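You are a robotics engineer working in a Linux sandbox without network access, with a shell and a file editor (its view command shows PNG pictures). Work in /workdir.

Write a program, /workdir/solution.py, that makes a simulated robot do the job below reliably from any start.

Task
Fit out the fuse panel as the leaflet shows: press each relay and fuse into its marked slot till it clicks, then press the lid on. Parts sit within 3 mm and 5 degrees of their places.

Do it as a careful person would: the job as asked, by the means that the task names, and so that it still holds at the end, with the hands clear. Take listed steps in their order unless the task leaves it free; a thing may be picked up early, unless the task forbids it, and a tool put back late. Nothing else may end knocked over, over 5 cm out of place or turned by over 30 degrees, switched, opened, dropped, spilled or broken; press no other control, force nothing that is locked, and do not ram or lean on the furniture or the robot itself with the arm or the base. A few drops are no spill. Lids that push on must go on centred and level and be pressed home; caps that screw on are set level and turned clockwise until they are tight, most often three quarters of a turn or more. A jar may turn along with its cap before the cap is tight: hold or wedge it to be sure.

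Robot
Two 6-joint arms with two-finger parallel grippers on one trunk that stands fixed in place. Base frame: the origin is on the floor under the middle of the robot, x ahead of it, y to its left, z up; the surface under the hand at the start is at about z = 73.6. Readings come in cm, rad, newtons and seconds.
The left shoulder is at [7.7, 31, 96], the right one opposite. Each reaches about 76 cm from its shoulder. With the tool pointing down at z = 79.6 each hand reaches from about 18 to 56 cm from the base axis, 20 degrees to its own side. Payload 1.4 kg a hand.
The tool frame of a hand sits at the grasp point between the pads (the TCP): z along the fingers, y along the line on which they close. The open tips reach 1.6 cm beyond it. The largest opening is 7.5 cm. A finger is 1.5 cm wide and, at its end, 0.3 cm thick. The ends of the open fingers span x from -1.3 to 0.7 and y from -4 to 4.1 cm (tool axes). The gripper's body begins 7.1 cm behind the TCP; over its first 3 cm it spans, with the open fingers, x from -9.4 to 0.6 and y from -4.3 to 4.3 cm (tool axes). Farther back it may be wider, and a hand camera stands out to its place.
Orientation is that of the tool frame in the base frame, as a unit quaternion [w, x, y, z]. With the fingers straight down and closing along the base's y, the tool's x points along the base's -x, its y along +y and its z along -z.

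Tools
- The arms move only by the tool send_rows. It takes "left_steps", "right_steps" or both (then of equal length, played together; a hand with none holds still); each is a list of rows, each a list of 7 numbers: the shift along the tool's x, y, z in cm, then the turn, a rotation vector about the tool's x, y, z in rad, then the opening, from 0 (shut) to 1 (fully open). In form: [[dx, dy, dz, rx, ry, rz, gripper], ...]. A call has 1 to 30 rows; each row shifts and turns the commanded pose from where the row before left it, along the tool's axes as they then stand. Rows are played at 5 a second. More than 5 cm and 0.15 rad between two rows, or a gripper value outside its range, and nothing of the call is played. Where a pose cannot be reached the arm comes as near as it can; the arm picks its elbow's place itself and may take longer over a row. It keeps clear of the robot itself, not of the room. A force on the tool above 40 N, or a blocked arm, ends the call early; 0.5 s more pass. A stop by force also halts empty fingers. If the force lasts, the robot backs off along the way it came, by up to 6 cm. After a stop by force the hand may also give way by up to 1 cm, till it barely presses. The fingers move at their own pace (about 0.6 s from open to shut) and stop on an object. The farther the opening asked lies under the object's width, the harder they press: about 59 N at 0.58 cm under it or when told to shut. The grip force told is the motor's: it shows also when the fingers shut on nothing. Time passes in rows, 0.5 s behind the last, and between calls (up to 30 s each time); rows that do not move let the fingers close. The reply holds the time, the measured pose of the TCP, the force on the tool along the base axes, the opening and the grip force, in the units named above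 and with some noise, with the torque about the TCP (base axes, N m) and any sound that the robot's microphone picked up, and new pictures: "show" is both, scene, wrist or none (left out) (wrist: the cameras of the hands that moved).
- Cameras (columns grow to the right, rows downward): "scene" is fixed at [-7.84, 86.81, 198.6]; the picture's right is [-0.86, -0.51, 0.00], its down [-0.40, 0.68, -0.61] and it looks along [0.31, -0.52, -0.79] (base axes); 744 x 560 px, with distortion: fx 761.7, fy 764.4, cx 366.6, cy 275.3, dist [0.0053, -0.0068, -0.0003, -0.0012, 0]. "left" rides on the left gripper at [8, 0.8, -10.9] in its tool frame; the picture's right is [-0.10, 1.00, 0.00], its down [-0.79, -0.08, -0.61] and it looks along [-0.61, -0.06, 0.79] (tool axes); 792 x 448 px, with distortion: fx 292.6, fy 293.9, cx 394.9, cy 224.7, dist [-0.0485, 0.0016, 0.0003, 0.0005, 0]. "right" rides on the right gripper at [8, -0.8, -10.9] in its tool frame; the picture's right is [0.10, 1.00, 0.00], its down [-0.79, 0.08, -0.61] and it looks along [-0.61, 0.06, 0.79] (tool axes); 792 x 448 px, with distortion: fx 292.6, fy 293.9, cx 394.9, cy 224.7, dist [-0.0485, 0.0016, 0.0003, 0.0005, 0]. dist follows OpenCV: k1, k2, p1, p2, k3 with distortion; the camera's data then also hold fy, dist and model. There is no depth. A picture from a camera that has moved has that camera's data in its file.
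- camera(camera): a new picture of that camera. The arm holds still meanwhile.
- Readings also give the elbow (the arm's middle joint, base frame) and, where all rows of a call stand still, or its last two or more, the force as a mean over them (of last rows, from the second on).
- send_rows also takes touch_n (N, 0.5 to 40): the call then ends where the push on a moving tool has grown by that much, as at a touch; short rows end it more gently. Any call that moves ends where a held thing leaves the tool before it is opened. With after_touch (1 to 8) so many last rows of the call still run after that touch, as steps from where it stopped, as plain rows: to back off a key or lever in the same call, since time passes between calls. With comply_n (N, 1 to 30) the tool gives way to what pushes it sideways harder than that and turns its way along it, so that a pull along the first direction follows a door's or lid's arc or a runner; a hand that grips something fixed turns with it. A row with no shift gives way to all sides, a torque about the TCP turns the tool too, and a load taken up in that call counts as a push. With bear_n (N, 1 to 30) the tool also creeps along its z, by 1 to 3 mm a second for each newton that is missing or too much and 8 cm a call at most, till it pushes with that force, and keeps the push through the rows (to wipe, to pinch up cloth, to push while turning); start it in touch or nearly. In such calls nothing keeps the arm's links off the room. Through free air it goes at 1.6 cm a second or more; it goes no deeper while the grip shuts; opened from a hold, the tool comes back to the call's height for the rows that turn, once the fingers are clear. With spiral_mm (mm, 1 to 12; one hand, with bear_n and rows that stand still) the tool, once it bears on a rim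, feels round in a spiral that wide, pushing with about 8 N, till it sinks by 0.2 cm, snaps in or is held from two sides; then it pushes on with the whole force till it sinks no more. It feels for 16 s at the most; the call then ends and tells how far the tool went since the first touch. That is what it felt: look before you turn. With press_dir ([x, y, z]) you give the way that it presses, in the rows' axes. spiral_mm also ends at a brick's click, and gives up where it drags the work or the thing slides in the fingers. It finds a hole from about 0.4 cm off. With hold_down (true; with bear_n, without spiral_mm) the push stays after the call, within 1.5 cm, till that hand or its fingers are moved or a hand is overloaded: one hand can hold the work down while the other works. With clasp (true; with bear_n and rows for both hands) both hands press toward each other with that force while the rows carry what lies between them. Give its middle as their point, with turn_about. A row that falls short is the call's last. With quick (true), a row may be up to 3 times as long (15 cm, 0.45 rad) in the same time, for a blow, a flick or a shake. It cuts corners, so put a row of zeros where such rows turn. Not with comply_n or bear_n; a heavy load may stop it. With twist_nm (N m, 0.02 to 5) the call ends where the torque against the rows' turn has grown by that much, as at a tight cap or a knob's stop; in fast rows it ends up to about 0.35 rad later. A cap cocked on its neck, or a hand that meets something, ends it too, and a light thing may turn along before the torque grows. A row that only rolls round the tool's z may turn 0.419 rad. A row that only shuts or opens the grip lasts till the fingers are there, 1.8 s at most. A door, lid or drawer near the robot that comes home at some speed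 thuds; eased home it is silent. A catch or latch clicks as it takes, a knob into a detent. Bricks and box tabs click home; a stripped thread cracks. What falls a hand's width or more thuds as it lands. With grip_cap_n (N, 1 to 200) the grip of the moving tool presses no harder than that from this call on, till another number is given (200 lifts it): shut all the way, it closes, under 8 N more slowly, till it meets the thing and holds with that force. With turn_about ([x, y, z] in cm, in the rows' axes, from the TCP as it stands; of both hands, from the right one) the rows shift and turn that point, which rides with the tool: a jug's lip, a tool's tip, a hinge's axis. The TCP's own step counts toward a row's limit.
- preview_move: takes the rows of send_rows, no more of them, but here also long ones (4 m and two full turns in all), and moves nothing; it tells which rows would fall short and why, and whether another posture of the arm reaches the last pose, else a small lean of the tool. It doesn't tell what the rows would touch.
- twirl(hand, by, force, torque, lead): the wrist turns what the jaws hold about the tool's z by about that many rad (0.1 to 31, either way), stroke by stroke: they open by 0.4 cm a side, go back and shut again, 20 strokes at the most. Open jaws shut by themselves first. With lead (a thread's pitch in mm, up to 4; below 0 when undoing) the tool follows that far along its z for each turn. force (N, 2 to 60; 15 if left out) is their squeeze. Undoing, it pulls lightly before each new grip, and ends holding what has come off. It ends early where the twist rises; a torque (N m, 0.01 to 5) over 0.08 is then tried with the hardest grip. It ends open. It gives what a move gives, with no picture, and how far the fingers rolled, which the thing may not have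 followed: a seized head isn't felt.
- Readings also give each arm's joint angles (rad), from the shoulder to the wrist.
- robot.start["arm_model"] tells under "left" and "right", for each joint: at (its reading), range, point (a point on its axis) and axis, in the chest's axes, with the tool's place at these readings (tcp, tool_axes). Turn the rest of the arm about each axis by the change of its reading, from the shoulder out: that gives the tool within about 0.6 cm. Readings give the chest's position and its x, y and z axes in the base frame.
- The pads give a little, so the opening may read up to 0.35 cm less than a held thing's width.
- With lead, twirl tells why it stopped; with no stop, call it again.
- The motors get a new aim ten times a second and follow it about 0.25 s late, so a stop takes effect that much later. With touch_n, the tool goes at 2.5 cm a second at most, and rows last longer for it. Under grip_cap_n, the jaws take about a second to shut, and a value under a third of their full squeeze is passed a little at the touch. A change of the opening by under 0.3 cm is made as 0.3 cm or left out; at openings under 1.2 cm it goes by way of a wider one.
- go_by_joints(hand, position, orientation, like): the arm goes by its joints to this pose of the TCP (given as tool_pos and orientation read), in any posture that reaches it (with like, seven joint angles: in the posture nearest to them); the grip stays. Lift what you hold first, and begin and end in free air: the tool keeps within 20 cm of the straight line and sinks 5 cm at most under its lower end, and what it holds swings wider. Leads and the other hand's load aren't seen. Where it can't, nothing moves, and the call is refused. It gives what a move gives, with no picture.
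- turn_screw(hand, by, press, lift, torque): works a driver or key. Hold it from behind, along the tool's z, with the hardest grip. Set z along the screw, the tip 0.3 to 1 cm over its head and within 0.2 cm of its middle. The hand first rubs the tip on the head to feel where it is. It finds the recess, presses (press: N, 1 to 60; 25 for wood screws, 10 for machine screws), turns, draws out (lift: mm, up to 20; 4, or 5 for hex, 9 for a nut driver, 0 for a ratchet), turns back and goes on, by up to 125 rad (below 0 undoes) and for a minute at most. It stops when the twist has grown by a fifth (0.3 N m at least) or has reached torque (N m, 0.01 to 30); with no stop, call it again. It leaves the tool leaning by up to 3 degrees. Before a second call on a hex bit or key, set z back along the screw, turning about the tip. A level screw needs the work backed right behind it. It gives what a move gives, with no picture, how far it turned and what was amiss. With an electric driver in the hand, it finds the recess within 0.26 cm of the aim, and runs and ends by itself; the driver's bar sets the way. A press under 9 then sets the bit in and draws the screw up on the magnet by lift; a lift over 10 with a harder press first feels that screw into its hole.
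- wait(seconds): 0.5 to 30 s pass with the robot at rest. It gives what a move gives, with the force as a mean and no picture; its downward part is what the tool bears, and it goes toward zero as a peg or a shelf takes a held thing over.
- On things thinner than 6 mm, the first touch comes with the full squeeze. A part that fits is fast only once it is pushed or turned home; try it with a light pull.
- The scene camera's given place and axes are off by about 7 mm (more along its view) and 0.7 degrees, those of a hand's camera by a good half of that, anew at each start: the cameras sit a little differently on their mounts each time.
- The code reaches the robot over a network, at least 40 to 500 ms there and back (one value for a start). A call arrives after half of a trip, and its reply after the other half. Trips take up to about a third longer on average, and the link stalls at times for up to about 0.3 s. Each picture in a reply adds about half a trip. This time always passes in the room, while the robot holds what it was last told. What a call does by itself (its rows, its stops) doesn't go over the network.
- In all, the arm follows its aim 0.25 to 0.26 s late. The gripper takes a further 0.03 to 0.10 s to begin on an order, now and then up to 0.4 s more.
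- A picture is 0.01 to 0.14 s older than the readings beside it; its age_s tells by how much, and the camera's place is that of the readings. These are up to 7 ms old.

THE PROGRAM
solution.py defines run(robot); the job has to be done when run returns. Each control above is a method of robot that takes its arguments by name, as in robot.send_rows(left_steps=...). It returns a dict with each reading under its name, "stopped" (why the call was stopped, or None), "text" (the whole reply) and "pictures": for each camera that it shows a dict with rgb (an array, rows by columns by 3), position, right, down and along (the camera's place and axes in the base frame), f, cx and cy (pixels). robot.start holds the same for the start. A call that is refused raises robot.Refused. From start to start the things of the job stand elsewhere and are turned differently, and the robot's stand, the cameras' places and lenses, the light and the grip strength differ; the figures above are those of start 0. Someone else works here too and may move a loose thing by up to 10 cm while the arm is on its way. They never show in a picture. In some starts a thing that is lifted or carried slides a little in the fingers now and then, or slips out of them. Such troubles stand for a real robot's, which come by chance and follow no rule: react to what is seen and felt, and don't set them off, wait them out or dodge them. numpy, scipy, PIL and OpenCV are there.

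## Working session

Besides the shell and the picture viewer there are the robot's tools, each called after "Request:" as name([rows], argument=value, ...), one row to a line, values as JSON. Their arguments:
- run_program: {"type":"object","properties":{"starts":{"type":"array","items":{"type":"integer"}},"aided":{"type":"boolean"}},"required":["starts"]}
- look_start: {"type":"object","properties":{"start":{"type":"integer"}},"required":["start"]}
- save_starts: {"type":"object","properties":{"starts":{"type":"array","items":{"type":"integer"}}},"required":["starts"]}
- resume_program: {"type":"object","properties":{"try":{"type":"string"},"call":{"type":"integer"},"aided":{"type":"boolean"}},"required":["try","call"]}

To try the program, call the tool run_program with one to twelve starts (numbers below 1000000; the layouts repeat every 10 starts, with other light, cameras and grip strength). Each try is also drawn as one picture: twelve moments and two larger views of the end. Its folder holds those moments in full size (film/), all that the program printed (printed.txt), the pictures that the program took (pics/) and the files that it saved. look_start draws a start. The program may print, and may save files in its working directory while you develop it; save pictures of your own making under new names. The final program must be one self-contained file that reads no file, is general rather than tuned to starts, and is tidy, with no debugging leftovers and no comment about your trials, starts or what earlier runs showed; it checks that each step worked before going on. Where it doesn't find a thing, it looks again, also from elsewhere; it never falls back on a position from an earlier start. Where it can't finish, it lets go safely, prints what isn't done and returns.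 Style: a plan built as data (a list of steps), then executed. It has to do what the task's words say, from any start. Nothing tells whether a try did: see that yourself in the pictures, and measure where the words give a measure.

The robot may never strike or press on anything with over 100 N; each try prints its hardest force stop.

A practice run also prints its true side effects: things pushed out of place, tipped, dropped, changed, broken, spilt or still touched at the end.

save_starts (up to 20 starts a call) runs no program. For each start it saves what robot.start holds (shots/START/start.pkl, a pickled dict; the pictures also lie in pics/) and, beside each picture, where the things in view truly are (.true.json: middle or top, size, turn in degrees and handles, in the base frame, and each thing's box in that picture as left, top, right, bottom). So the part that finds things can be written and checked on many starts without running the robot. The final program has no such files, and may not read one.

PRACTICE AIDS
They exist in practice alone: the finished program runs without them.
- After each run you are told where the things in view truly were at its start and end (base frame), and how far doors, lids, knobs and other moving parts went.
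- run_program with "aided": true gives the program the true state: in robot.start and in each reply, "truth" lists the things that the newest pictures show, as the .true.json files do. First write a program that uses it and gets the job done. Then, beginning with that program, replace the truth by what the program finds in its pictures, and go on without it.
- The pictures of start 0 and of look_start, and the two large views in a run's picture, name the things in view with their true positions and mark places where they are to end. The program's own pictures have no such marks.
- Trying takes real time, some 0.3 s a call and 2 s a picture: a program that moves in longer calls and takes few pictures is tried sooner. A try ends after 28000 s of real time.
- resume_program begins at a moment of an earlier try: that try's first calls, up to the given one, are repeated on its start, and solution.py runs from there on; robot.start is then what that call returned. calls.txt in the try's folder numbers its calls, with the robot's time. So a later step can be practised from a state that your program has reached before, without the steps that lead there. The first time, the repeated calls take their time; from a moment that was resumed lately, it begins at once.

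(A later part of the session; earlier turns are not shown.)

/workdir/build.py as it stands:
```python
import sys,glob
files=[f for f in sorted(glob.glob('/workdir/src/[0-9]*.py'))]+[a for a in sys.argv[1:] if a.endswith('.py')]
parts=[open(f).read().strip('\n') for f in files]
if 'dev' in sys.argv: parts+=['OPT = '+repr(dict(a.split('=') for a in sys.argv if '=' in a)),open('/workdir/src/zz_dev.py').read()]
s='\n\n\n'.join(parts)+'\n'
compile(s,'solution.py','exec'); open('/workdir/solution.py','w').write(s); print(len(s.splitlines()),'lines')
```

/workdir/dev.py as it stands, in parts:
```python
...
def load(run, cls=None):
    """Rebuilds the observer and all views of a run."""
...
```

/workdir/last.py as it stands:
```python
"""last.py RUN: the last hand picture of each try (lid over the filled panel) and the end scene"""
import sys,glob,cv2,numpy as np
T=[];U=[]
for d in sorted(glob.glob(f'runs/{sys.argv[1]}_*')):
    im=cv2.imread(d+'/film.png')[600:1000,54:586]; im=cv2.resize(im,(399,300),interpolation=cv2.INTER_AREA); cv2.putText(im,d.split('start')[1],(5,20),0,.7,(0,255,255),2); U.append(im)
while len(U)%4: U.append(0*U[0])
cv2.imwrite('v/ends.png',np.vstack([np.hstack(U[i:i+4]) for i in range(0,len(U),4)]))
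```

```bash
cd /workdir && python3 build.py && cp solution.py old/final_d.py && awk 'length>130' solution.py | wc -l && diff old/final_c.py solution.py
```

```text
2280 lines
0
2084c2084
<         reason, self.failed = "it is out of sight or reach", {arm: [] for arm in self.arms}
---
>         reason, self.failed = "it is out of sight, or no way to move it was found", {arm: [] for arm in self.arms}
2144a2145,2163
>     def reliefs(self, things, seat, direct):
>         """Moves of the other loose things that bar every way to the seat, to places where they do not."""
>         def possible(less, more=()):
>             with self.bench.imagined(more, less):
>                 return any(np.isfinite(self.plan_carry(thing, seat, direct).cost) for thing in things)
> 
>         barring = others = [other for other in self.loose() if other not in things]
>         if not possible(others):
>             return
>         for other in others:
>             fewer = [thing for thing in barring if thing is not other]
>             barring = fewer if possible(fewer) else barring
>         for other in barring:
>             move, shunned = self.plan_carry(other, self.seat(1, 2), False), []
>             while np.isfinite(move.cost) and not possible(barring, [replace(other, pose=move.goal)]):
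>                 shunned.append(move.goal[:3, 3])
>                 move = self.plan_carry(other, self.seat(1, 2), False, shunned)
>             yield move
> 
2146c2165
<         """Moves in the order of choice: of one of the things, of a part that hems them in, of the lid as a rake."""
---
>         """Moves in the order of choice: of one of the things, of what bars their way or hems them in, of the lid as a rake."""
2147a2167
>         yield from self.reliefs(things, seat, direct)
2199c2219,2220
<         if things and twin is not None and np.all(self.outlook(things[0], seat, self.bench.without())[1][2:] > 9):
---
>         fixed = self.bench.without(*self.loose())
>         if things and twin is not None and np.all(self.outlook(things[0], seat, fixed)[1][2:] > 9):
```

Request:
run_program(starts=[147,12])

```text
start 147: the program ran to its end; ended at 2024 s after 824 calls; force stops 0; side effects: none; picture: runs/053_start147/film.png
truly, at the start (base frame, cm): relay middle [54.0, -10.2, 76.3], turned 97.0 degrees; relay middle [49.1, -32.9, 76.3], turned 173.0 degrees; relay middle [47.4, -24.4, 76.3], turned 0.0 degrees; relay middle [62.6, -45.4, 76.3], turned -142.0 degrees; relay middle [53.9, 4.0, 76.3], turned -126.0 degrees; maxi fuse middle [53.4, 16.8, 75.3], turned 148.0 degrees; maxi fuse middle [53.3, 46.3, 75.3], turned -29.0 degrees; maxi fuse middle [74.5, 41.3, 75.3], turned 107.0 degrees; maxi fuse middle [41.1, 18.3, 75.3], turned 20.0 degrees; maxi fuse middle [54.6, -2.1, 75.3], turned 26.0 degrees; maxi fuse middle [69.9, 21.4, 75.3], turned 74.0 degrees; maxi fuse middle [51.0, 27.2, 75.3], turned 117.0 degrees; maxi fuse middle [69.6, 47.4, 75.3], turned 157.0 degrees; maxi fuse middle [78.3, 11.8, 75.3], turned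 62.0 degrees; maxi fuse middle [42.4, 12.7, 75.3], turned 58.0 degrees; fuse panel lid middle [79.2, -31.8, 78.4], turned -67.0 degrees
truly, at the end (base frame, cm): relay middle [72.7, -6.5, 79.7], turned 99.0 degrees; maxi fuse middle [68.3, -7.2, 79.4], turned 99.0 degrees; maxi fuse middle [67.6, -2.8, 79.4], turned 99.0 degrees; maxi fuse middle [67.0, 1.6, 79.4], turned 99.0 degrees; maxi fuse middle [66.3, 5.9, 79.4], turned 99.0 degrees; maxi fuse middle [64.0, -7.9, 79.4], turned 99.0 degrees; maxi fuse middle [61.9, 5.2, 79.4], turned 99.0 degrees; maxi fuse middle [62.6, 0.8, 79.4], turned -81.0 degrees; maxi fuse middle [63.3, -3.5, 79.4], turned 99.0 degrees; maxi fuse middle [61.2, 9.6, 79.4], turned 99.0 degrees; fuse panel lid middle [66.9, 1.5, 81.2], turned 99.0 degrees
Setback: the 30 A is not where it was.
Setback: the fingers missed the 20 A.

start 12: the program ran to its end; ended at 2582 s after 972 calls; force stops 1, the hardest at 40 N; side effects: none; picture: runs/053_start12/film.png
truly, at the start (base frame, cm): relay middle [45.0, -19.6, 76.4], turned -12.0 degrees; relay middle [63.4, -12.4, 76.6], turned -88.0 degrees; relay middle [46.3, -29.2, 76.4], turned -85.0 degrees; relay middle [50.6, 3.6, 76.4], turned 49.0 degrees; relay middle [47.3, -3.3, 76.4], turned -63.0 degrees; maxi fuse middle [82.2, -4.0, 75.4], turned -4.0 degrees; maxi fuse middle [69.7, 19.4, 75.4], turned 167.0 degrees; maxi fuse middle [85.7, 32.3, 75.4], turned -97.0 degrees; maxi fuse middle [76.1, 27.5, 75.4], turned 154.0 degrees; maxi fuse middle [52.7, 11.6, 75.4], turned 102.0 degrees; maxi fuse middle [41.7, 10.3, 75.4], turned 3.0 degrees; maxi fuse middle [78.4, 14.1, 75.4], turned -16.0 degrees; maxi fuse middle [56.0, 19.4, 75.4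], turned 96.0 degrees; maxi fuse middle [76.0, 22.1, 75.4], turned 175.0 degrees; maxi fuse middle [41.9, 44.1, 75.4], turned -27.0 degrees; fuse panel lid middle [79.0, -29.8, 78.5], turned 96.0 degrees
truly, at the end (base frame, cm): maxi fuse middle [66.4, -1.9, 79.5], turned 92.0 degrees; maxi fuse middle [66.5, -6.3, 79.5], turned 92.0 degrees; maxi fuse middle [66.2, 2.5, 79.5], turned 92.0 degrees; fuse panel lid middle [66.2, 2.5, 81.3], turned -88.0 degrees
Setback: the 40 A is not where it was.
Setback: the 40 A is not where it was.
Setback: the 50 A is not where it was.
Setback: the 40 A is not where it was.
Setback: the left arm stopped: stopped in row 15 (left hand): the force on the tool passed its limit at 40 N (the readings are from after the stop); the commanded pose is now the measured one.
Setback: the 30 A is not where it was.
Setback: the lid has slid in the fingers.
Setback: the lid has slid in the fingers.
Setback: the 60 A is not where it was.
```

```bash
cd /workdir; python3 last.py 053; grep -v -E "^[0-9]+ [0-9.]+ s (send_rows|go_by_joints)$" runs/053_start12/calls.txt | head; grep -B6 -A4 "passed its limit" runs/047_start81/log.txt | cut -c1-200 | head -40; grep -c "passed its limit" runs/0[34]*/log.txt | grep -v ":0"
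```

```text
[45 204s] calib [11, 18] [ 52.27 -34.71  78.86] [-55.1] rms [0.03 0.08 0.03 0.09 0.1  0.07]
[45 204s]   spot MAIN [0.86 2.15 0.41] [  9.79 -54.42  76.26] 0
[45 204s] STEP 4 bring the parts within reach
[45 204s] MOVE drag 40 A right 6.6 lean 37 37  [ 65.86 -45.83  75.28] [ 52.33 -49.45  75.28] rest 0
[47 217s]     snap 46  [-0.01  0.07  0.14  0.76 -0.02 -0.02] 0.75
[50 223s]     settled [ 0.02  0.04  0.06  0.04  0.03 -0.25]
[54 240s]   !! stopped in row 2 (right hand): the force on the tool passed its limit at 40 N (the readings are from after the stop); the commanded pose is now the measured one ['stopped in row 2 (righ
[55 241s] SETBACK the right arm stopped: stopped in row 2 (right hand): the force on the tool passed its limit at 40 N (the readings are from after the stop); the commanded pose is now the measured on
[57 244s] MOVE drag 40 A right 6.6 lean 14 14  [ 65.71 -45.87  75.28] [ 52.18 -49.49  75.28] rest 0
[59 252s]     snap 58  [-0.    0.19 -0.02 -9.11 -0.01  0.  ] 0.35
[59 252s]     snap 58  [ 0.    0.07 -0.05 -5.54  0.    0.  ] 0.19
[60 254s]     settled [ 0.05 -0.16  0.16  0.3   0.01  0.17]
runs/030_start12/log.txt:14
runs/033_start15/log.txt:4
runs/033_start57/log.txt:2
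runs/033_start8/log.txt:2
runs/036_start8/log.txt:2
runs/047_start81/log.txt:2
```

View /workdir/runs/053_start12/film.png

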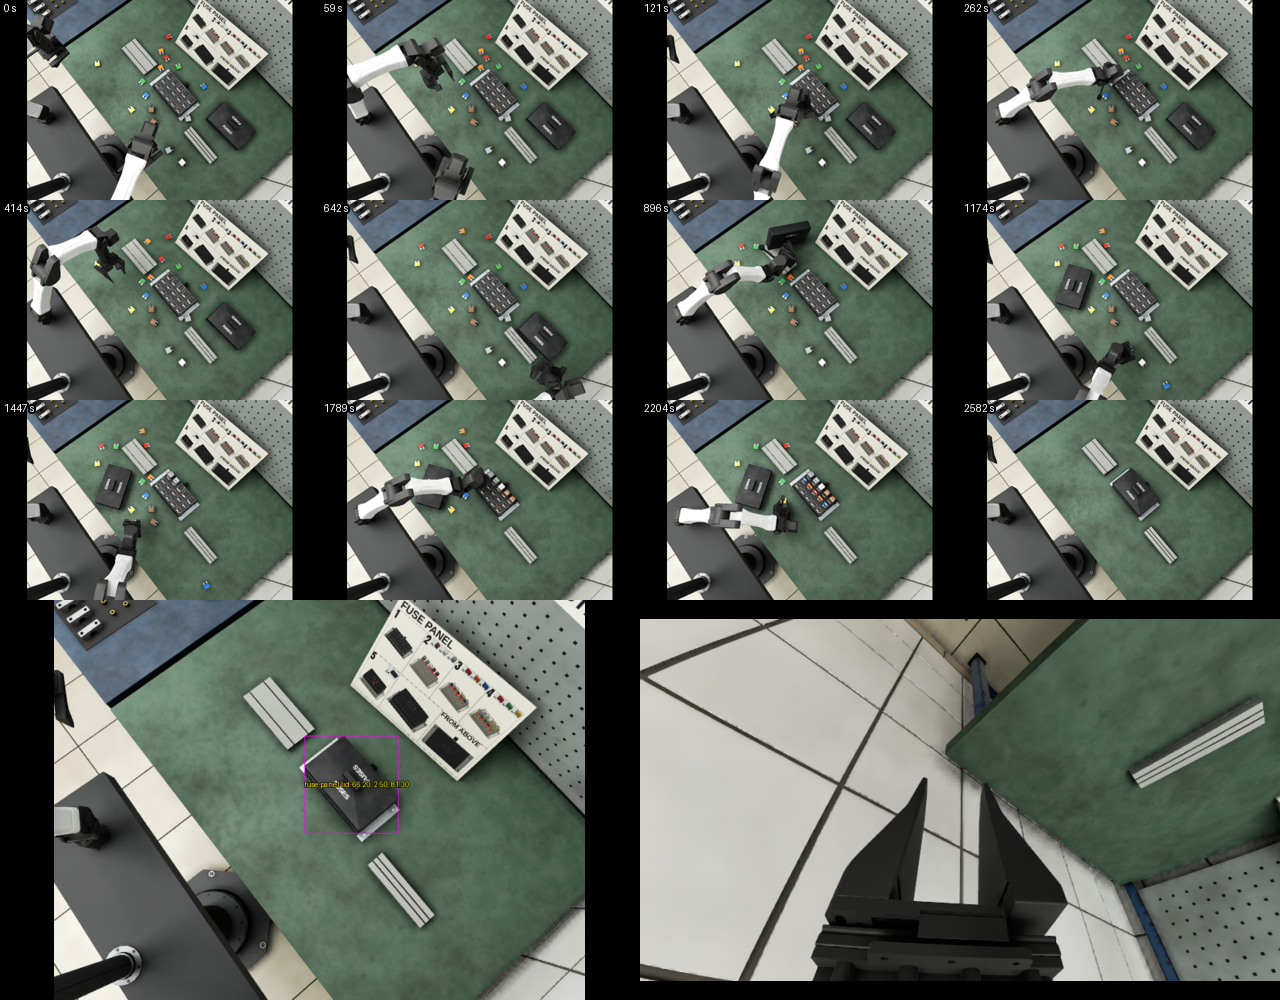

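```bash
cd /workdir && cat > /tmp/a.py <<'E'
import pickle,numpy as np
np.set_printoptions(precision=2,suppress=True,linewidth=200)
for run in ['047_start81','036_start8','033_start8','033_start57','033_start15']:
    try: d=pickle.load(open(f'runs/{run}/log.pkl','rb'))
    except Exception as e: print(run,e); continue
    for i,(kw,r) in enumerate(d['calls']):
        if r['stopped'] and 'its limit' in r['stopped']:
            print(run,r['stopped'][:40])
            for c in range(i-3,i+3):
                kw,q=d['calls'][c]; n=kw.get('hand') or ('left' if 'left_steps' in kw else 'right')
                print('  ',c+1,n[0],len(kw.get(n+'_steps',[])),q[n+'_tool_pos'],q[n+'_wrist_force'],q[n+'_width'],np.array(q[n+'_joint angles']))
E
python3 - < /tmp/a.py; for r in 036_start8 033_start8 033_start57 033_start15; do grep -E "MOVE|SETBACK.*limit" runs/$r/log.txt | grep -B1 limit | cut -c1-130; done
```

```text
047_start81 stopped in row 2 (right hand): the force
   51 r 4 [65.64, -46.15, 77.72] [13.4, -4.4, 2.1] 1.19 [-0.3   1.18  0.    0.91  0.4   1.4  -0.2 ]
   52 r 30 [60.42, -47.93, 77.63] [4.3, -0.7, 2.1] 1.19 [-0.36  0.97  0.    1.31  0.21  1.37 -0.25]
   53 r 26 [52.33, -50.17, 77.55] [-3.0, 1.0, 4.1] 1.19 [-0.47  0.76  0.    1.74  0.02  1.32 -0.33]
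   54 r 2 [52.74, -50.07, 77.99] [-0.3, 0.2, 0.5] 1.19 [-0.46  0.75  0.    1.74  0.    1.31 -0.33]
   55 r 0 [52.74, -50.06, 77.99] [1.0, 0.3, -0.2] 1.19 [-0.46  0.75  0.    1.74  0.    1.31 -0.33]
   56 r 1 [52.74, -50.06, 77.98] [0.2, 0.5, -0.5] 1.19 [-0.46  0.75  0.    1.74  0.    1.31 -0.33]
036_start8 stopped in row 15 (left hand): the force
   1144 l 0 [73.1, 25.38, 80.84] [-1.6, 0.7, 0.4] 0.0 [ 0.05  1.18  0.    0.94  0.29  1.23 -1.66]
   1145 l 6 [72.86, 24.98, 77.87] [-1.3, 0.5, 2.7] 0.0 [ 0.06  1.22  0.    0.97  0.22  1.24 -1.66]
   1146 l 4 [72.64, 25.02, 77.25] [2.8, 0.4, 3.9] 0.0 [ 0.06  1.23  0.    0.96  0.22  1.24 -1.66]
   1147 l 28 [73.12, 20.23, 77.95] [11.0, -1.0, -3.6] 0.0 [ 0.13  1.24  0.    0.94  0.18  1.27 -1.61]
   1148 l 0 [72.98, 20.32, 77.73] [3.7, -0.5, -1.1] 0.0 [ 0.13  1.24  0.    0.95  0.18  1.27 -1.6 ]
   1149 l 1 [72.97, 20.32, 77.69] [1.3, 0.6, 0.2] 0.0 [ 0.13  1.24  0.    0.95  0.18  1.27 -1.6 ]
033_start8 stopped in row 18 (left hand): the force
   778 l 6 [73.11, 25.57, 77.63] [-8.4, 0.4, 1.7] 0.0 [ 0.04  1.24  0.    0.94  0.23  1.23 -1.67]
   779 l 3 [73.24, 25.58, 77.79] [3.6, -0.4, -1.6] 0.0 [ 0.04  1.24  0.    0.92  0.25  1.23 -1.68]
   780 l 4 [72.99, 25.58, 77.27] [10.8, -0.8, 0.2] 0.0 [ 0.04  1.25  0.    0.93  0.25  1.23 -1.67]
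   781 l 27 [72.84, 18.72, 76.88] [1.9, -0.4, 0.3] 0.0 [ 0.16  1.28  0.    0.89  0.22  1.27 -1.59]
   782 l 0 [72.93, 18.89, 76.95] [13.8, -3.2, -3.3] 0.0 [ 0.15  1.28  0.    0.89  0.21  1.27 -1.6 ]
   783 l 1 [72.87, 18.75, 76.88] [3.4, 0.3, -0.9] 0.0 [ 0.16  1.28  0.    0.89  0.21  1.27 -1.59]
033_start57 stopped in row 14 (right hand): the forc
   79 r 6 [70.65, -26.07, 80.58] [-3.1, -0.3, 1.4] 0.0 [ 0.06  1.04  0.    1.27  0.    1.32 -1.41]
   80 r 4 [70.72, -25.91, 80.81] [0.1, -0.2, -1.2] 0.0 [ 0.06  1.03  0.    1.25  0.02  1.31 -1.4 ]
   81 r 4 [70.2, -26.0, 80.03] [6.3, 0.9, 5.3] 0.0 [ 0.06  1.04  0.    1.28  0.01  1.32 -1.39]
   82 r 14 [67.41, -21.63, 76.35] [-1.2, -0.1, 0.3] 0.0 [ 0.14  1.06  0.    1.32  0.03  1.34 -1.36]
   83 r 0 [67.36, -21.67, 76.33] [0.0, -0.2, 0.4] 0.0 [ 0.14  1.06  0.    1.32  0.04  1.34 -1.36]
   84 r 1 [67.35, -21.66, 76.33] [-1.3, -0.6, 0.1] 0.0 [ 0.14  1.06  0.    1.32  0.04  1.34 -1.36]
033_start15 stopped in row 9 (left hand): the force 
   64 l 3 [67.54, 26.49, 76.81] [0.2, 1.2, 0.1] 1.21 [ 0.03  1.26  0.    0.73  0.56  1.4  -0.28]
   65 l 4 [67.67, 26.52, 77.23] [0.2, 0.3, -1.3] 1.21 [ 0.03  1.26  0.    0.73  0.56  1.41 -0.28]
   66 l 4 [67.22, 26.59, 76.64] [15.6, 0.9, 1.8] 1.21 [ 0.03  1.26  0.    0.74  0.56  1.41 -0.28]
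   67 l 30 [67.53, 26.69, 76.89] [-1.9, -0.1, -1.1] 1.21 [ 0.03  1.24  0.    0.78  0.52  1.42 -0.26]
   68 l 0 [67.41, 26.83, 76.86] [-12.9, 0.2, 0.6] 1.21 [ 0.03  1.24  0.    0.78  0.53  1.42 -0.27]
   69 l 1 [67.42, 26.72, 76.86] [-3.6, 0.0, -0.3] 1.21 [ 0.03  1.24  0.    0.78  0.53  1.42 -0.26]
033_start15 stopped in row 10 (left hand): the force
   921 l 29 [60.54, 19.65, 82.21] [5.2, -0.9, 0.0] 2.7 [ 0.24  0.72  0.    1.92 -0.58  1.77  0.07]
   922 l 3 [61.28, 19.48, 80.66] [1.6, -1.0, 10.2] 2.73 [ 0.24  0.78  0.    1.83 -0.5   1.77  0.05]
   923 l 3 [61.45, 19.54, 80.86] [-1.2, 0.8, 5.4] 2.7 [ 0.24  0.78  0.    1.83 -0.51  1.77  0.06]
   924 l 10 [61.47, 19.59, 81.55] [-0.6, 0.4, 0.0] 2.7 [ 0.24  0.77  0.    1.88 -0.6   1.76  0.07]
   925 l 0 [61.44, 19.84, 81.48] [1.3, -0.4, -3.0] 2.7 [ 0.23  0.76  0.    1.89 -0.6   1.76  0.07]
   926 l 6 [61.27, 19.84, 86.16] [-3.5, 1.2, -0.4] 2.7 [ 0.23  0.64  0.    1.87 -0.45  1.76  0.07]
[1142 3546s] MOVE drag 50 A left 16.0 lean 20 20  [73.81 25.27 75.16] [73.81 15.27 75.16] rest 0
[1148 3564s] SETBACK the left arm stopped: stopped in row 15 (left hand): the force on the tool passed its limit at 40 N (the read
[775 2086s] MOVE drag 50 A left 16.0 lean 20 20  [73.98 25.62 75.16] [73.98 15.62 75.16] rest 0
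[782 2102s] SETBACK the left arm stopped: stopped in row 18 (left hand): the force on the tool passed its limit at 40 N (the readi
[75 255s] MOVE drag lid right 16.3 lean 25 25 X [ 78.84 -31.68  77.35] [ 78.09 -28.87  77.35] rest 0
[83 279s] SETBACK the right arm stopped: stopped in row 14 (right hand): the force on the tool passed its limit at 75 N (the readi
[59 280s] MOVE drag 40 A left 9.1 lean 37 37  [67.03 27.04 75.04] [62.53 27.04 75.04] rest 0
[68 305s] SETBACK the left arm stopped: stopped in row 9 (left hand): the force on the tool passed its limit at 40 N (the readings
--
[904 2596s] MOVE fit FAN left 3.0 lean -29 61  [32.04 27.91 76.01] [60.12 19.69 79.91] rest 1
[925 2653s] SETBACK the left arm stopped: stopped in row 10 (left hand): the force on the tool passed its limit at 40 N (the readi
```

```bash
cd /workdir && grep -n "def play" -A95 src/30_arm.py
```

```text
183:    def play(self, commands, **options):
184-        """Sends joint commands as rows, splitting those that are too long."""
185-        way = np.vstack([self.command, self.kin.within(commands, 0.01)])
186-        poses = self.kin.forward(way)
187-        splits = 1 + (length(difference(poses[:-1], poses[1:]).reshape(-1, 2, 3)) / [4.5, 0.14]).max(axis=1).astype(int)
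188-        commands = np.vstack([np.linspace(a, b, n + 1)[1:] for a, b, n in zip(way, way[1:], splits)])
189-        for first in range(0, len(commands), 30):
190-            batch = commands[first:first + 30]
191-            poses = self.kin.forward(np.vstack([self.command, batch]))
192-            rows = [[*step.round(6).tolist(), self.opening / FULL_OPENING] for step in difference(poses[:-1], poses[1:])]
193-            last = first + 30 >= len(commands)
194-            try:
195-                self.take(self.robot.send_rows(**{f"{self.name}_steps": rows}, **(options if last else {})))
196-            except self.robot.Refused as refusal:
197-                raise Setback(f"the {self.name} arm refused a move") from refusal
198-            self.command = batch[-1]
199-            text, stopped = self.reply["text"], self.reply["stopped"]
200-            if stopped or "out of reach" in text:
201-                self.command, self.adrift = self.joints, True
202-                self.anchor()
203-                raise Setback(f"the {self.name} arm stopped: {stopped or 'out of reach'}")
204-
205-    def anchor(self):
206-        """Rows count from a pose that is not told, drifts, and jumps at a stop. This sets it to the present command."""
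207-        pose = self.kin.forward(self.command)
208-        quaternion = np.roll(Rotation.from_matrix(pose[:3, :3]).as_quat(), 1)
209-        with suppress(self.robot.Refused):
210-            self.take(self.robot.go_by_joints(hand=self.name, position=pose[:3, 3].tolist(), orientation=quaternion.tolist(),
211-                                              like=list(self.reply[f"{self.name}_joint angles"])))
212-            self.adrift = False
213-
214-    def follow(self, commands, speed=1.0, still=0, **options):
215-        """Runs through the commands, easing in and out."""
216-        corners = np.array([self.command, *commands])
217-        way = np.vstack([np.linspace(a, b, 8, endpoint=False) for a, b in zip(corners, corners[1:])] + [corners[-1]])
218-        poses = self.kin.forward(way)
219-        steps = difference(poses[:-1], poses[1:])
220-        rows = np.max([length(steps[:, :3]) / 3.8, length(steps[:, 3:]) / 0.135,
221-                       np.abs(np.diff(way, axis=0)).max(axis=1) / 0.16], axis=0) / speed
222-        done = np.append(0, np.cumsum(rows + 1e-9))
223-        count = int(np.ceil(done[-1] + min(2.6, 3.2 * np.sqrt(done[-1]))))
224-        pace = np.minimum(np.minimum(np.arange(count) + 1, np.arange(count)[::-1] + 0.3), 3)
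225-        marks = np.cumsum(pace) / pace.sum() * done[-1]
226-        timed = np.transpose([np.interp(marks, done, joint) for joint in way.T])
227-        self.play([*timed, *[corners[-1]] * still], **options)
228-
229-    def aim(self, pose):
230-        return self.reading_at(self.kin.solve(pose))
231-
232-    def slide(self, pose, speed=0.5, **options):
233-        """Goes straight to a near pose, leading each joint by its slack."""
234-        here = self.pose
235-        commands = self.aim(nudge(here, np.outer(np.linspace(0.25, 1, 4), difference(here, pose))))
236-        way = np.clip((commands[-1] - self.joints) / 0.002, -1, 1)
237-        resting = np.clip(self.command - self.joints, -0.6 * JOINT_SLACK, 0.6 * JOINT_SLACK)
238-        self.follow(commands + JOINT_SLACK * way + (1 - np.abs(way)) * resting, speed, **options)
239-
240-    def strain(self, posture, force, point):
241-        """The torques that a push at a point of the tool takes, and how far the readings run ahead under them."""
242-        torque, weight = self.kin.jacobian(posture, point).T @ force / 100, self.kin.gravity(posture)
243-        return torque, JOINT_FLEX * torque + JOINT_PLAY * (np.tanh(weight / 0.1) - np.tanh((weight - torque) / 0.1))
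244-
245-    def pushing(self, pose, force, point=FINGERTIP):
246-        """The command under which the soft joints, at that pose, push with that force."""
247-        posture = self.kin.solve(pose)
248-        torque, ahead = self.strain(posture, force, point)
249-        return self.reading_at(posture + ahead + torque / JOINT_GAINS)
250-
251-    def pose_under(self, force, point=FINGERTIP):
252-        return self.kin.forward(self.posture - self.strain(self.posture, force, point)[1])
253-
254-    def ramp(self, *legs, **options):
255-        """Goes evenly through (command, rows) legs."""
256-        commands = [self.command]
257-        for command, rows in legs:
258-            commands += list(np.linspace(commands[-1], command, rows + 1)[1:])
259-        self.play(commands[1:], **options)
260-
261-    def stroke(self, poses, forces, point=FINGERTIP):
262-        """Bears on something with those forces and moves along the poses, one to a row."""
263-        postures = self.kin.solve(poses)
264-        leads = JOINT_SLACK * np.clip(np.diff(postures, axis=0, prepend=postures[:1]) / 0.0015, -1, 1)
265-        forces = np.broadcast_to(forces, (len(poses), 3))
266-        commands = np.array([self.pushing(pose, force, point) for pose, force in zip(poses, forces)])
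267-        self.ramp((commands[0], 3), *((command, 1) for command in (commands + leads)[1:]), (commands[-1], 2))
268-
269-    def set_opening(self, opening, **options):
270-        self.opening = float(min(opening, FULL_OPENING))
271-        self.play([self.command], **options)
272-
273-    def look(self):
274-        if self.name not in self.reply["pictures"]:
275-            self.play([self.command], show="wrist")
276-        return View(self.reply["pictures"][self.name], self)
```

```bash
cd /workdir && cmp solution.py old/final_d.py && echo "solution is final_d" && ls -d runs/05[3-9]*
```

```text
solution is final_d
runs/053_start12
runs/053_start147
```

Request:
run_program(starts=[150,151,152,153,154,155,156,157,158,159])

```text
start 150: the program ran to its end; ended at 1276 s after 534 calls; force stops 0; side effects: none; picture: runs/054_start150/film.png
truly, at the start (base frame, cm): relay middle [37.2, -12.5, 75.9], turned 27.0 degrees; relay middle [54.8, -14.0, 75.9], turned 147.0 degrees; relay middle [32.6, 5.9, 75.9], turned 5.0 degrees; relay middle [34.1, -34.1, 75.9], turned 79.0 degrees; relay middle [25.9, -12.4, 75.9], turned 34.0 degrees; maxi fuse middle [33.1, 38.6, 74.9], turned -39.0 degrees; maxi fuse middle [62.8, 4.4, 74.9], turned 76.0 degrees; maxi fuse middle [35.8, 46.2, 74.9], turned 20.0 degrees; maxi fuse middle [55.1, 33.9, 74.9], turned 12.0 degrees; maxi fuse middle [30.8, 32.9, 74.9], turned 89.0 degrees; maxi fuse middle [62.3, 28.5, 74.9], turned 125.0 degrees; maxi fuse middle [64.8, 20.4, 74.9], turned -127.0 degrees; maxi fuse middle [33.1, 16.4, 74.9], turned 99.0 degrees; maxi fuse middle [56.4, 48.1, 74.9], turned 10.0 degrees; maxi fuse middle [37.8, 53.0, 74.9], turned 60.0 degrees; fuse panel lid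 middle [71.6, -31.1, 78.0], turned 52.0 degrees
truly, at the end (base frame, cm): maxi fuse middle [47.2, -1.4, 79.0], turned 96.0 degrees; fuse panel lid middle [50.7, 7.8, 80.8], turned 96.0 degrees; fuse stand middle [46.2, 37.5, 75.4], turned -84.0 degrees; relay stand middle [46.3, -22.8, 75.4], turned -84.0 degrees

start 151: the program ran to its end; ended at 1774 s after 708 calls; force stops 0; side effects: none; picture: runs/054_start151/film.png
truly, at the start (base frame, cm): relay middle [41.9, -23.2, 76.3], turned 117.0 degrees; relay middle [34.1, -53.5, 76.3], turned 109.0 degrees; relay middle [9.1, -54.3, 76.3], turned 167.0 degrees; relay middle [36.1, -30.8, 76.3], turned -131.0 degrees; relay middle [33.9, -45.2, 76.3], turned -164.0 degrees; maxi fuse middle [66.8, -0.4, 75.3], turned -131.0 degrees; maxi fuse middle [66.3, -45.6, 75.3], turned -47.0 degrees; maxi fuse middle [90.4, -4.1, 75.3], turned 13.0 degrees; maxi fuse middle [83.6, -34.4, 75.3], turned 57.0 degrees; maxi fuse middle [77.6, -30.6, 75.3], turned -31.0 degrees; maxi fuse middle [55.4, -14.6, 75.3], turned -114.0 degrees; maxi fuse middle [82.3, -5.7, 75.3], turned -125.0 degrees; maxi fuse middle [47.7, -8.2, 75.3], turned -133.0 degrees; maxi fuse middle [49.0, -22.7, 75.3], turned 112.0 degrees; maxi fuse middle [63.3, -6.5, 75.3], turned 125.0 degrees; fuse panel lid middle [24.9, -70.9, 78.4], turned 42.0 degrees
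truly, at the end (base frame, cm): relay middle [61.9, -33.4, 79.7], turned -145.0 degrees; relay middle [58.3, -35.9, 79.7], turned -145.0 degrees; relay middle [54.7, -38.4, 79.6], turned -145.0 degrees; relay middle [51.1, -40.9, 79.7], turned -145.0 degrees; relay middle [47.4, -43.5, 79.7], turned -145.0 degrees; maxi fuse middle [59.4, -29.8, 79.4], turned 35.0 degrees; maxi fuse middle [48.6, -37.3, 79.4], turned 35.0 degrees; maxi fuse middle [46.0, -33.7, 79.4], turned 35.0 degrees; maxi fuse middle [55.8, -32.3, 79.4], turned 35.0 degrees; maxi fuse middle [44.9, -39.9, 79.4], turned 35.0 degrees; maxi fuse middle [42.4, -36.2, 79.4], turned 35.0 degrees; maxi fuse middle [49.7, -31.2, 79.4], turned 35.0 degrees; maxi fuse middle [53.3, -28.7, 79.4], turned 35.0 degrees; maxi fuse middle [52.2, -34.8, 79.4], turned 35.0 degrees; maxi fuse middle [56.9, -26.2, 79.4], turned 35.0 degrees; fuse panel lid middle [52.2, -34.8, 81.2], turned 35.0 degrees
Setback: the lid has slid in the fingers.
Setback: the 40 A is not where it was.
Setback: the lid has slid in the fingers.
Setback: the lid has slid in the fingers.
Setback: the lid has slid in the fingers.
Setback: the FAN has slid in the fingers.
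Setback: the fingers missed the 50 A.

start 152: the program ran to its end; ended at 1576 s after 575 calls; force stops 0; side effects: none; picture: runs/054_start152/film.png
truly, at the start (base frame, cm): relay middle [30.0, -20.1, 74.4], turned -12.0 degrees; relay middle [48.4, -12.9, 74.7], turned -88.0 degrees; relay middle [31.3, -29.7, 74.4], turned -85.0 degrees; relay middle [35.6, 3.1, 74.4], turned 49.0 degrees; relay middle [32.3, -3.8, 74.4], turned -63.0 degrees; maxi fuse middle [67.2, -4.5, 73.5], turned -4.0 degrees; maxi fuse middle [54.7, 19.0, 73.5], turned 167.0 degrees; maxi fuse middle [70.7, 31.8, 73.5], turned -97.0 degrees; maxi fuse middle [61.1, 27.0, 73.5], turned 154.0 degrees; maxi fuse middle [37.7, 11.1, 73.5], turned 102.0 degrees; maxi fuse middle [26.7, 9.8, 73.5], turned 3.0 degrees; maxi fuse middle [63.4, 13.6, 73.5], turned -16.0 degrees; maxi fuse middle [41.0, 19.0, 73.5], turned 96.0 degrees; maxi fuse middle [61.0, 21.6, 73.5], turned 175.0 degrees; maxi fuse middle [26.9, 43.6, 73.5], turned -27.0 degrees; fuse panel lid middle [64.0, -30.3, 76.5], turned 96.0 degrees
truly, at the end (base frame, cm): relay middle [55.4, 10.9, 77.8], turned 92.0 degrees; relay middle [55.5, 6.6, 77.8], turned 92.0 degrees; relay middle [55.6, 2.1, 77.8], turned -88.0 degrees; relay middle [55.9, -6.7, 77.8], turned 92.0 degrees; relay middle [55.8, -2.3, 77.8], turned -88.0 degrees; maxi fuse middle [51.5, -6.8, 77.6], turned 92.0 degrees; maxi fuse middle [51.1, 6.4, 77.6], turned 92.0 degrees; maxi fuse middle [51.2, 2.0, 77.6], turned 92.0 degrees; maxi fuse middle [51.4, -2.4, 77.6], turned 92.0 degrees; maxi fuse middle [51.0, 10.8, 77.6], turned 92.0 degrees; maxi fuse middle [46.6, 10.7, 77.6], turned 92.0 degrees; maxi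 fuse middle [46.8, 1.9, 77.6], turned 92.0 degrees; maxi fuse middle [46.7, 6.3, 77.6], turned 92.0 degrees; maxi fuse middle [47.0, -2.5, 77.6], turned 92.0 degrees; maxi fuse middle [47.1, -6.9, 77.6], turned 92.0 degrees; fuse panel lid middle [51.2, 2.0, 79.4], turned 92.0 degrees
Setback: the 50 A is not where it was.
Setback: the 30 A is not where it was.

start 153: the program ran to its end; ended at 1309 s after 562 calls; force stops 0; side effects: none; picture: runs/054_start153/film.png
truly, at the start (base frame, cm): relay middle [60.9, -24.9, 74.7], turned -143.0 degrees; relay middle [21.8, -31.7, 74.7], turned -157.0 degrees; relay middle [20.8, -39.2, 74.7], turned -144.0 degrees; relay middle [28.1, -10.7, 74.7], turned -27.0 degrees; relay middle [50.3, -27.6, 74.8], turned -131.0 degrees; maxi fuse middle [36.5, 6.0, 73.7], turned 100.0 degrees; maxi fuse middle [61.0, 38.2, 73.7], turned 94.0 degrees; maxi fuse middle [36.6, 37.7, 73.7], turned -22.0 degrees; maxi fuse middle [69.6, 15.6, 73.7], turned -88.0 degrees; maxi fuse middle [57.4, 29.9, 73.7], turned 82.0 degrees; maxi fuse middle [27.2, 15.3, 73.7], turned -12.0 degrees; maxi fuse middle [62.5, 12.3, 73.7], turned -10.0 degrees; maxi fuse middle [43.2, 8.2, 73.7], turned -142.0 degrees; maxi fuse middle [64.9, -12.7, 73.7], turned 99.0 degrees; maxi fuse middle [65.3, 2.6, 73.7], turned -64.0 degrees; fuse panel lid middle [54.8, -43.8, 76.8], turned -96.0 degrees
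truly, at the end (base frame, cm): relay middle [52.3, -16.1, 78.1], turned -100.0 degrees; relay middle [51.6, -20.4, 78.1], turned -100.0 degrees; maxi fuse middle [43.7, -14.5, 77.8], turned 80.0 degrees; maxi fuse middle [48.0, -15.3, 77.8], turned 80.0 degrees; maxi fuse middle [47.2, -19.7, 77.8], turned 80.0 degrees; maxi fuse middle [44.4, -10.2, 77.8], turned 80.0 degrees; maxi fuse middle [42.9, -18.9, 77.8], turned 80.0 degrees; fuse panel lid middle [48.8, -10.9, 79.6], turned -100.0 degrees; relay stand middle [36.2, -39.2, 74.2], turned -100.0 degrees
Setback: the PUMP is not where it was.

start 154: the program ran to its end; ended at 1613 s after 738 calls; force stops 0; side effects: none; picture: runs/054_start154/film.png
truly, at the start (base frame, cm): relay middle [74.2, 29.7, 76.2], turned -105.0 degrees; relay middle [51.9, 49.5, 76.2], turned 136.0 degrees; relay middle [44.0, 44.2, 76.4], turned -16.0 degrees; relay middle [29.4, 37.7, 76.2], turned -78.0 degrees; maxi fuse middle [18.9, 74.8, 75.2], turned -83.0 degrees; maxi fuse middle [37.5, 39.0, 75.2], turned -123.0 degrees; maxi fuse middle [24.2, 42.0, 75.2], turned 34.0 degrees; maxi fuse middle [1.8, 49.7, 75.2], turned -70.0 degrees; maxi fuse middle [39.1, 69.1, 75.2], turned 49.0 degrees; maxi fuse middle [12.4, 47.0, 75.2], turned 8.0 degrees; maxi fuse middle [19.6, 89.3, 75.2], turned -7.0 degrees; maxi fuse middle [11.6, 91.0, 75.2], turned -58.0 degrees; maxi fuse middle [14.5, 53.9, 75.2], turned 158.0 degrees; maxi fuse middle [20.7, 48.5, 75.2], turned -114.0 degrees; fuse panel lid middle [75.6, 50.1, 78.3], turned -5.0 degrees; fuse stand middle [6.3, 69.3, 75.7], turned -30.0 degrees
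truly, at the end (base frame, cm): fuse panel lid middle [33.0, 55.5, 81.1], turned -30.0 degrees; fuse stand middle [6.3, 69.3, 75.7], turned -30.0 degrees
Setback: the 20 A is not where it was.
Setback: the FAN is not where it was.
Setback: the FAN is not where it was.
Setback: the FAN is not where it was.

start 155: the program ran to its end; ended at 1513 s after 653 calls; force stops 0; side effects: none; picture: runs/054_start155/film.png
truly, at the start (base frame, cm): relay middle [53.2, -70.4, 76.0], turned -41.0 degrees; relay middle [40.2, -20.2, 76.0], turned 137.0 degrees; relay middle [31.2, -32.9, 76.0], turned -51.0 degrees; relay middle [66.9, -31.8, 76.0], turned 171.0 degrees; relay middle [47.2, -33.7, 76.3], turned -91.0 degrees; maxi fuse middle [42.6, -14.0, 75.1], turned -68.0 degrees; maxi fuse middle [39.6, -31.4, 75.1], turned 126.0 degrees; maxi fuse middle [41.5, -5.9, 75.1], turned -174.0 degrees; maxi fuse middle [66.2, -2.4, 75.1], turned 17.0 degrees; maxi fuse middle [61.7, 3.5, 75.1], turned 71.0 degrees; maxi fuse middle [36.3, 6.6, 75.1], turned 51.0 degrees; maxi fuse middle [55.3, -3.0, 75.1], turned 61.0 degrees; maxi fuse middle [65.8, -10.3, 75.1], turned -5.0 degrees; maxi fuse middle [73.1, 12.6, 75.1], turned -104.0 degrees; maxi fuse middle [63.0, 12.9, 75.1], turned -44.0 degrees; fuse panel lid middle [58.5, -47.9, 78.1], turned -89.0 degrees
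truly, at the end (base frame, cm): relay middle [59.4, -10.3, 79.4], turned -91.0 degrees; relay middle [59.3, -14.7, 79.4], turned 89.0 degrees; relay middle [59.0, -27.9, 79.4], turned 89.0 degrees; maxi fuse middle [55.0, -10.2, 79.1], turned 89.0 degrees; maxi fuse middle [54.9, -14.6, 79.2], turned 89.0 degrees; maxi fuse middle [54.7, -23.4, 79.1], turned 89.0 degrees; maxi fuse middle [54.6, -27.8, 79.1], turned 89.0 degrees; maxi fuse middle [50.6, -10.1, 79.1], turned 89.0 degrees; maxi fuse middle [50.4, -18.9, 79.1], turned 89.0 degrees; maxi fuse middle [50.3, -23.2, 79.1], turned 89.0 degrees; maxi fuse middle [50.2, -27.7, 79.1], turned 89.0 degrees; fuse panel lid middle [54.8, -18.9, 80.9], turned -91.0 degrees; relay stand middle [46.7, -48.8, 75.5], turned -91.0 degrees
Setback: the 30 A is not where it was.
Setback: the 30 A is not where it was.
Setback: the PUMP is not where it was.

start 156: the program ran to its end; ended at 1519 s after 594 calls; force stops 0; side effects: none; picture: runs/054_start156/film.png
truly, at the start (base frame, cm): relay middle [28.8, -45.6, 74.5], turned -131.0 degrees; relay middle [28.6, -55.7, 74.5], turned 110.0 degrees; relay middle [33.6, -34.0, 74.5], turned 7.0 degrees; relay middle [28.0, -63.8, 74.5], turned 160.0 degrees; relay middle [39.4, -66.1, 74.5], turned -1.0 degrees; maxi fuse middle [36.2, -11.8, 73.5], turned -8.0 degrees; maxi fuse middle [36.9, -3.6, 73.5], turned 18.0 degrees; maxi fuse middle [56.8, 29.6, 73.5], turned -10.0 degrees; maxi fuse middle [66.7, -12.7, 73.5], turned 34.0 degrees; maxi fuse middle [71.3, 1.7, 73.5], turned 132.0 degrees; maxi fuse middle [60.7, -2.3, 73.5], turned 91.0 degrees; maxi fuse middle [59.5, -28.3, 73.5], turned 101.0 degrees; maxi fuse middle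 [62.5, 3.9, 73.5], turned 96.0 degrees; maxi fuse middle [45.5, 23.9, 73.5], turned -117.0 degrees; maxi fuse middle [47.0, -2.1, 73.5], turned 79.0 degrees; fuse panel lid middle [61.5, -50.8, 76.6], turned -5.0 degrees
truly, at the end (base frame, cm): relay middle [56.0, -12.3, 77.9], turned -97.0 degrees; relay middle [55.5, -16.7, 77.9], turned -97.0 degrees; relay middle [53.8, -29.7, 77.9], turned -97.0 degrees; relay middle [54.3, -25.4, 77.9], turned -98.0 degrees; maxi fuse middle [49.4, -29.2, 77.6], turned 83.0 degrees; maxi fuse middle [51.1, -16.1, 77.6], turned 83.0 degrees; maxi fuse middle [45.6, -24.3, 77.6], turned 83.0 degrees; maxi fuse middle [50.0, -24.8, 77.6], turned 83.0 degrees; maxi fuse middle [51.7, -11.7, 77.6], turned 83.0 degrees; maxi fuse middle [45.1, -28.6, 77.6], turned 83.0 degrees; maxi fuse middle [46.8, -15.6, 77.6], turned 83.0 degrees; maxi fuse middle [46.2, -19.9, 77.6], turned 83.0 degrees; maxi fuse middle [47.3, -11.1, 77.6], turned 83.0 degrees; fuse panel lid middle [50.6, -20.5, 79.4], turned 83.0 degrees; relay stand middle [39.3, -49.2, 74.0], turned -97.0 degrees; bearing cap middle [33.0, 69.6, 74.5], turned -94.0 degrees
Setback: the 20 A is not where it was.
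Setback: the 60 A is not where it was.

start 157: the program ran to its end; ended at 1260 s after 521 calls; force stops 0; side effects: none; picture: runs/054_start157/film.png
truly, at the start (base frame, cm): relay middle [38.4, -7.6, 75.6], turned 97.0 degrees; relay middle [33.5, -30.3, 75.6], turned 173.0 degrees; relay middle [31.8, -21.8, 75.6], turned 0.0 degrees; relay middle [47.0, -42.8, 75.6], turned -142.0 degrees; relay middle [38.3, 6.6, 75.6], turned -126.0 degrees; maxi fuse middle [37.8, 19.4, 74.7], turned 148.0 degrees; maxi fuse middle [37.8, 48.9, 74.7], turned -29.0 degrees; maxi fuse middle [58.9, 43.8, 74.7], turned 107.0 degrees; maxi fuse middle [25.5, 20.9, 74.7], turned 20.0 degrees; maxi fuse middle [39.0, 0.5, 74.7], turned 26.0 degrees; maxi fuse middle [54.3, 24.0, 74.7], turned 74.0 degrees; maxi fuse middle [35.5, 29.8, 74.7], turned 117.0 degrees; maxi fuse middle [54.1, 50.0, 74.7], turned 157.0 degrees; maxi fuse middle [62.7, 14.4, 74.7], turned 62.0 degrees; maxi fuse middle [26.8, 15.3, 74.7], turned 58.0 degrees; fuse panel lid middle [63.6, -29.2, 77.7], turned -67.0 degrees
truly, at the end (base frame, cm): maxi fuse middle [48.4, -5.3, 78.8], turned 99.0 degrees; fuse panel lid middle [51.4, 4.1, 80.6], turned -81.0 degrees; fuse stand middle [45.2, 33.5, 75.1], turned -81.0 degrees

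start 158: the program ran to its end; ended at 2343 s after 901 calls; force stops 0; side effects: none; picture: runs/054_start158/film.png
truly, at the start (base frame, cm): relay middle [63.0, -7.9, 76.0], turned -46.0 degrees; relay middle [46.8, 7.6, 76.0], turned -97.0 degrees; relay middle [68.5, -40.8, 76.0], turned -10.0 degrees; relay middle [55.0, -4.8, 76.0], turned -18.0 degrees; relay middle [49.8, -18.7, 76.0], turned -71.0 degrees; maxi fuse middle [86.9, 33.8, 75.1], turned 17.0 degrees; maxi fuse middle [48.2, -4.7, 75.1], turned 95.0 degrees; maxi fuse middle [82.8, 40.7, 75.1], turned 43.0 degrees; maxi fuse middle [76.3, 26.6, 75.1], turned -124.0 degrees; maxi fuse middle [56.4, 30.8, 75.1], turned -104.0 degrees; maxi fuse middle [81.1, 17.3, 75.1], turned -125.0 degrees; maxi fuse middle [65.3, 23.4, 75.3], turned 44.0 degrees; maxi fuse middle [56.3, 16.5, 75.1], turned -18.0 degrees; maxi fuse middle [87.0, 25.2, 75.1], turned 180.0 degrees; maxi fuse middle [43.7, 28.9, 75.1], turned -21.0 degrees; fuse panel lid middle [73.6, -20.6, 78.1], turned 87.0 degrees
truly, at the end (base frame, cm): maxi fuse middle [67.1, -0.4, 79.1], turned 88.0 degrees; maxi fuse middle [67.3, 4.0, 79.1], turned 88.0 degrees; maxi fuse middle [67.6, 12.8, 79.2], turned 88.0 degrees; maxi fuse middle [62.7, -0.3, 79.1], turned 88.0 degrees; maxi fuse middle [67.4, 8.4, 79.1], turned 88.0 degrees; fuse panel lid middle [67.4, 8.4, 80.9], turned 88.0 degrees
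Setback: the 30 A is not where it was.
Setback: the 30 A is not where it was.
Setback: the PUMP is not where it was.
Setback: the 40 A is not where it was.
Setback: something keeps the fingers from the 20 A.
Setback: something keeps the fingers from the 20 A.

start 159: the program ran to its end; ended at 1449 s after 597 calls; force stops 0; side effects: none; picture: runs/054_start159/film.png
truly, at the start (base frame, cm): relay middle [31.6, -24.8, 74.7], turned 26.0 degrees; relay middle [64.6, 3.5, 74.7], turned 136.0 degrees; relay middle [56.8, -25.8, 74.7], turned 13.0 degrees; relay middle [63.5, 12.2, 74.7], turned -8.0 degrees; relay middle [37.0, -5.9, 74.7], turned 15.0 degrees; maxi fuse middle [28.5, 11.9, 73.7], turned 128.0 degrees; maxi fuse middle [59.7, 19.2, 73.7], turned -169.0 degrees; maxi fuse middle [56.9, 37.5, 73.7], turned -80.0 degrees; maxi fuse middle [30.7, 18.5, 73.7], turned 99.0 degrees; maxi fuse middle [33.8, 4.4, 73.7], turned -55.0 degrees; maxi fuse middle [30.9, 26.2, 73.7], turned 153.0 degrees; maxi fuse middle [29.8, 40.0, 73.7], turned 160.0 degrees; maxi fuse middle [49.7, 46.9, 73.7], turned 19.0 degrees; maxi fuse middle [60.8, 26.7, 73.7], turned 68.0 degrees; maxi fuse middle [35.8, 13.4, 73.7], turned 39.0 degrees; fuse panel lid middle [74.8, -26.0, 76.8], turned -142.0 degrees
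truly, at the end (base frame, cm): maxi fuse middle [46.7, -1.4, 77.8], turned 101.0 degrees; fuse panel lid middle [49.3, 8.1, 79.6], turned -79.0 degrees; fuse stand middle [42.0, 37.3, 74.2], turned -79.0 degrees
Setback: the lid has slid in the fingers.
```

```bash
cd /workdir; python3 last.py 054; cat runs/054_*/printed.txt | sed -E 's/the (.. A|FAN|PUMP|MAIN|lid)/X/' | cut -c1-90 | sort | uniq -c; cmp solution.py old/final_d.py && cmp solution.py runs/054_start150/solution.py && echo same; grep -n -E "open\(|pickle|imwrite|imread|truth|\.true" solution.py; grep -n -i -E "#.*(start [0-9]|trial|run [0-9])" solution.py; sed -n 1,25p solution.py
```

```text
      6 Setback: X has slid in the fingers.
     17 Setback: X is not where it was.
      2 Setback: something keeps the fingers from X.
      1 Setback: the fingers missed X.
same
315:    """Moves one arm by its joints, and knows how its readings differ from the truth."""
"""Fits out the fuse panel: the relays, the two rows of fuses, then the lid.

Lengths are in cm, angles in rad, forces in N. A pose is a 4 x 4 matrix in the base frame.
"""
import re
from contextlib import contextmanager, suppress
from dataclasses import dataclass, replace
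from itertools import product

import cv2
import numpy as np
from scipy.optimize import least_squares
from scipy.spatial.transform import Rotation

# ---------------------------------------------------------------- geometry

UP = np.array([0.0, 0.0, 1.0])
CORNERS = np.array(list(product((-1.0, 1.0), repeat=3)))


class Setback(Exception):
    """A step did not work out; looking again and planning anew may help."""


def length(vectors):
```

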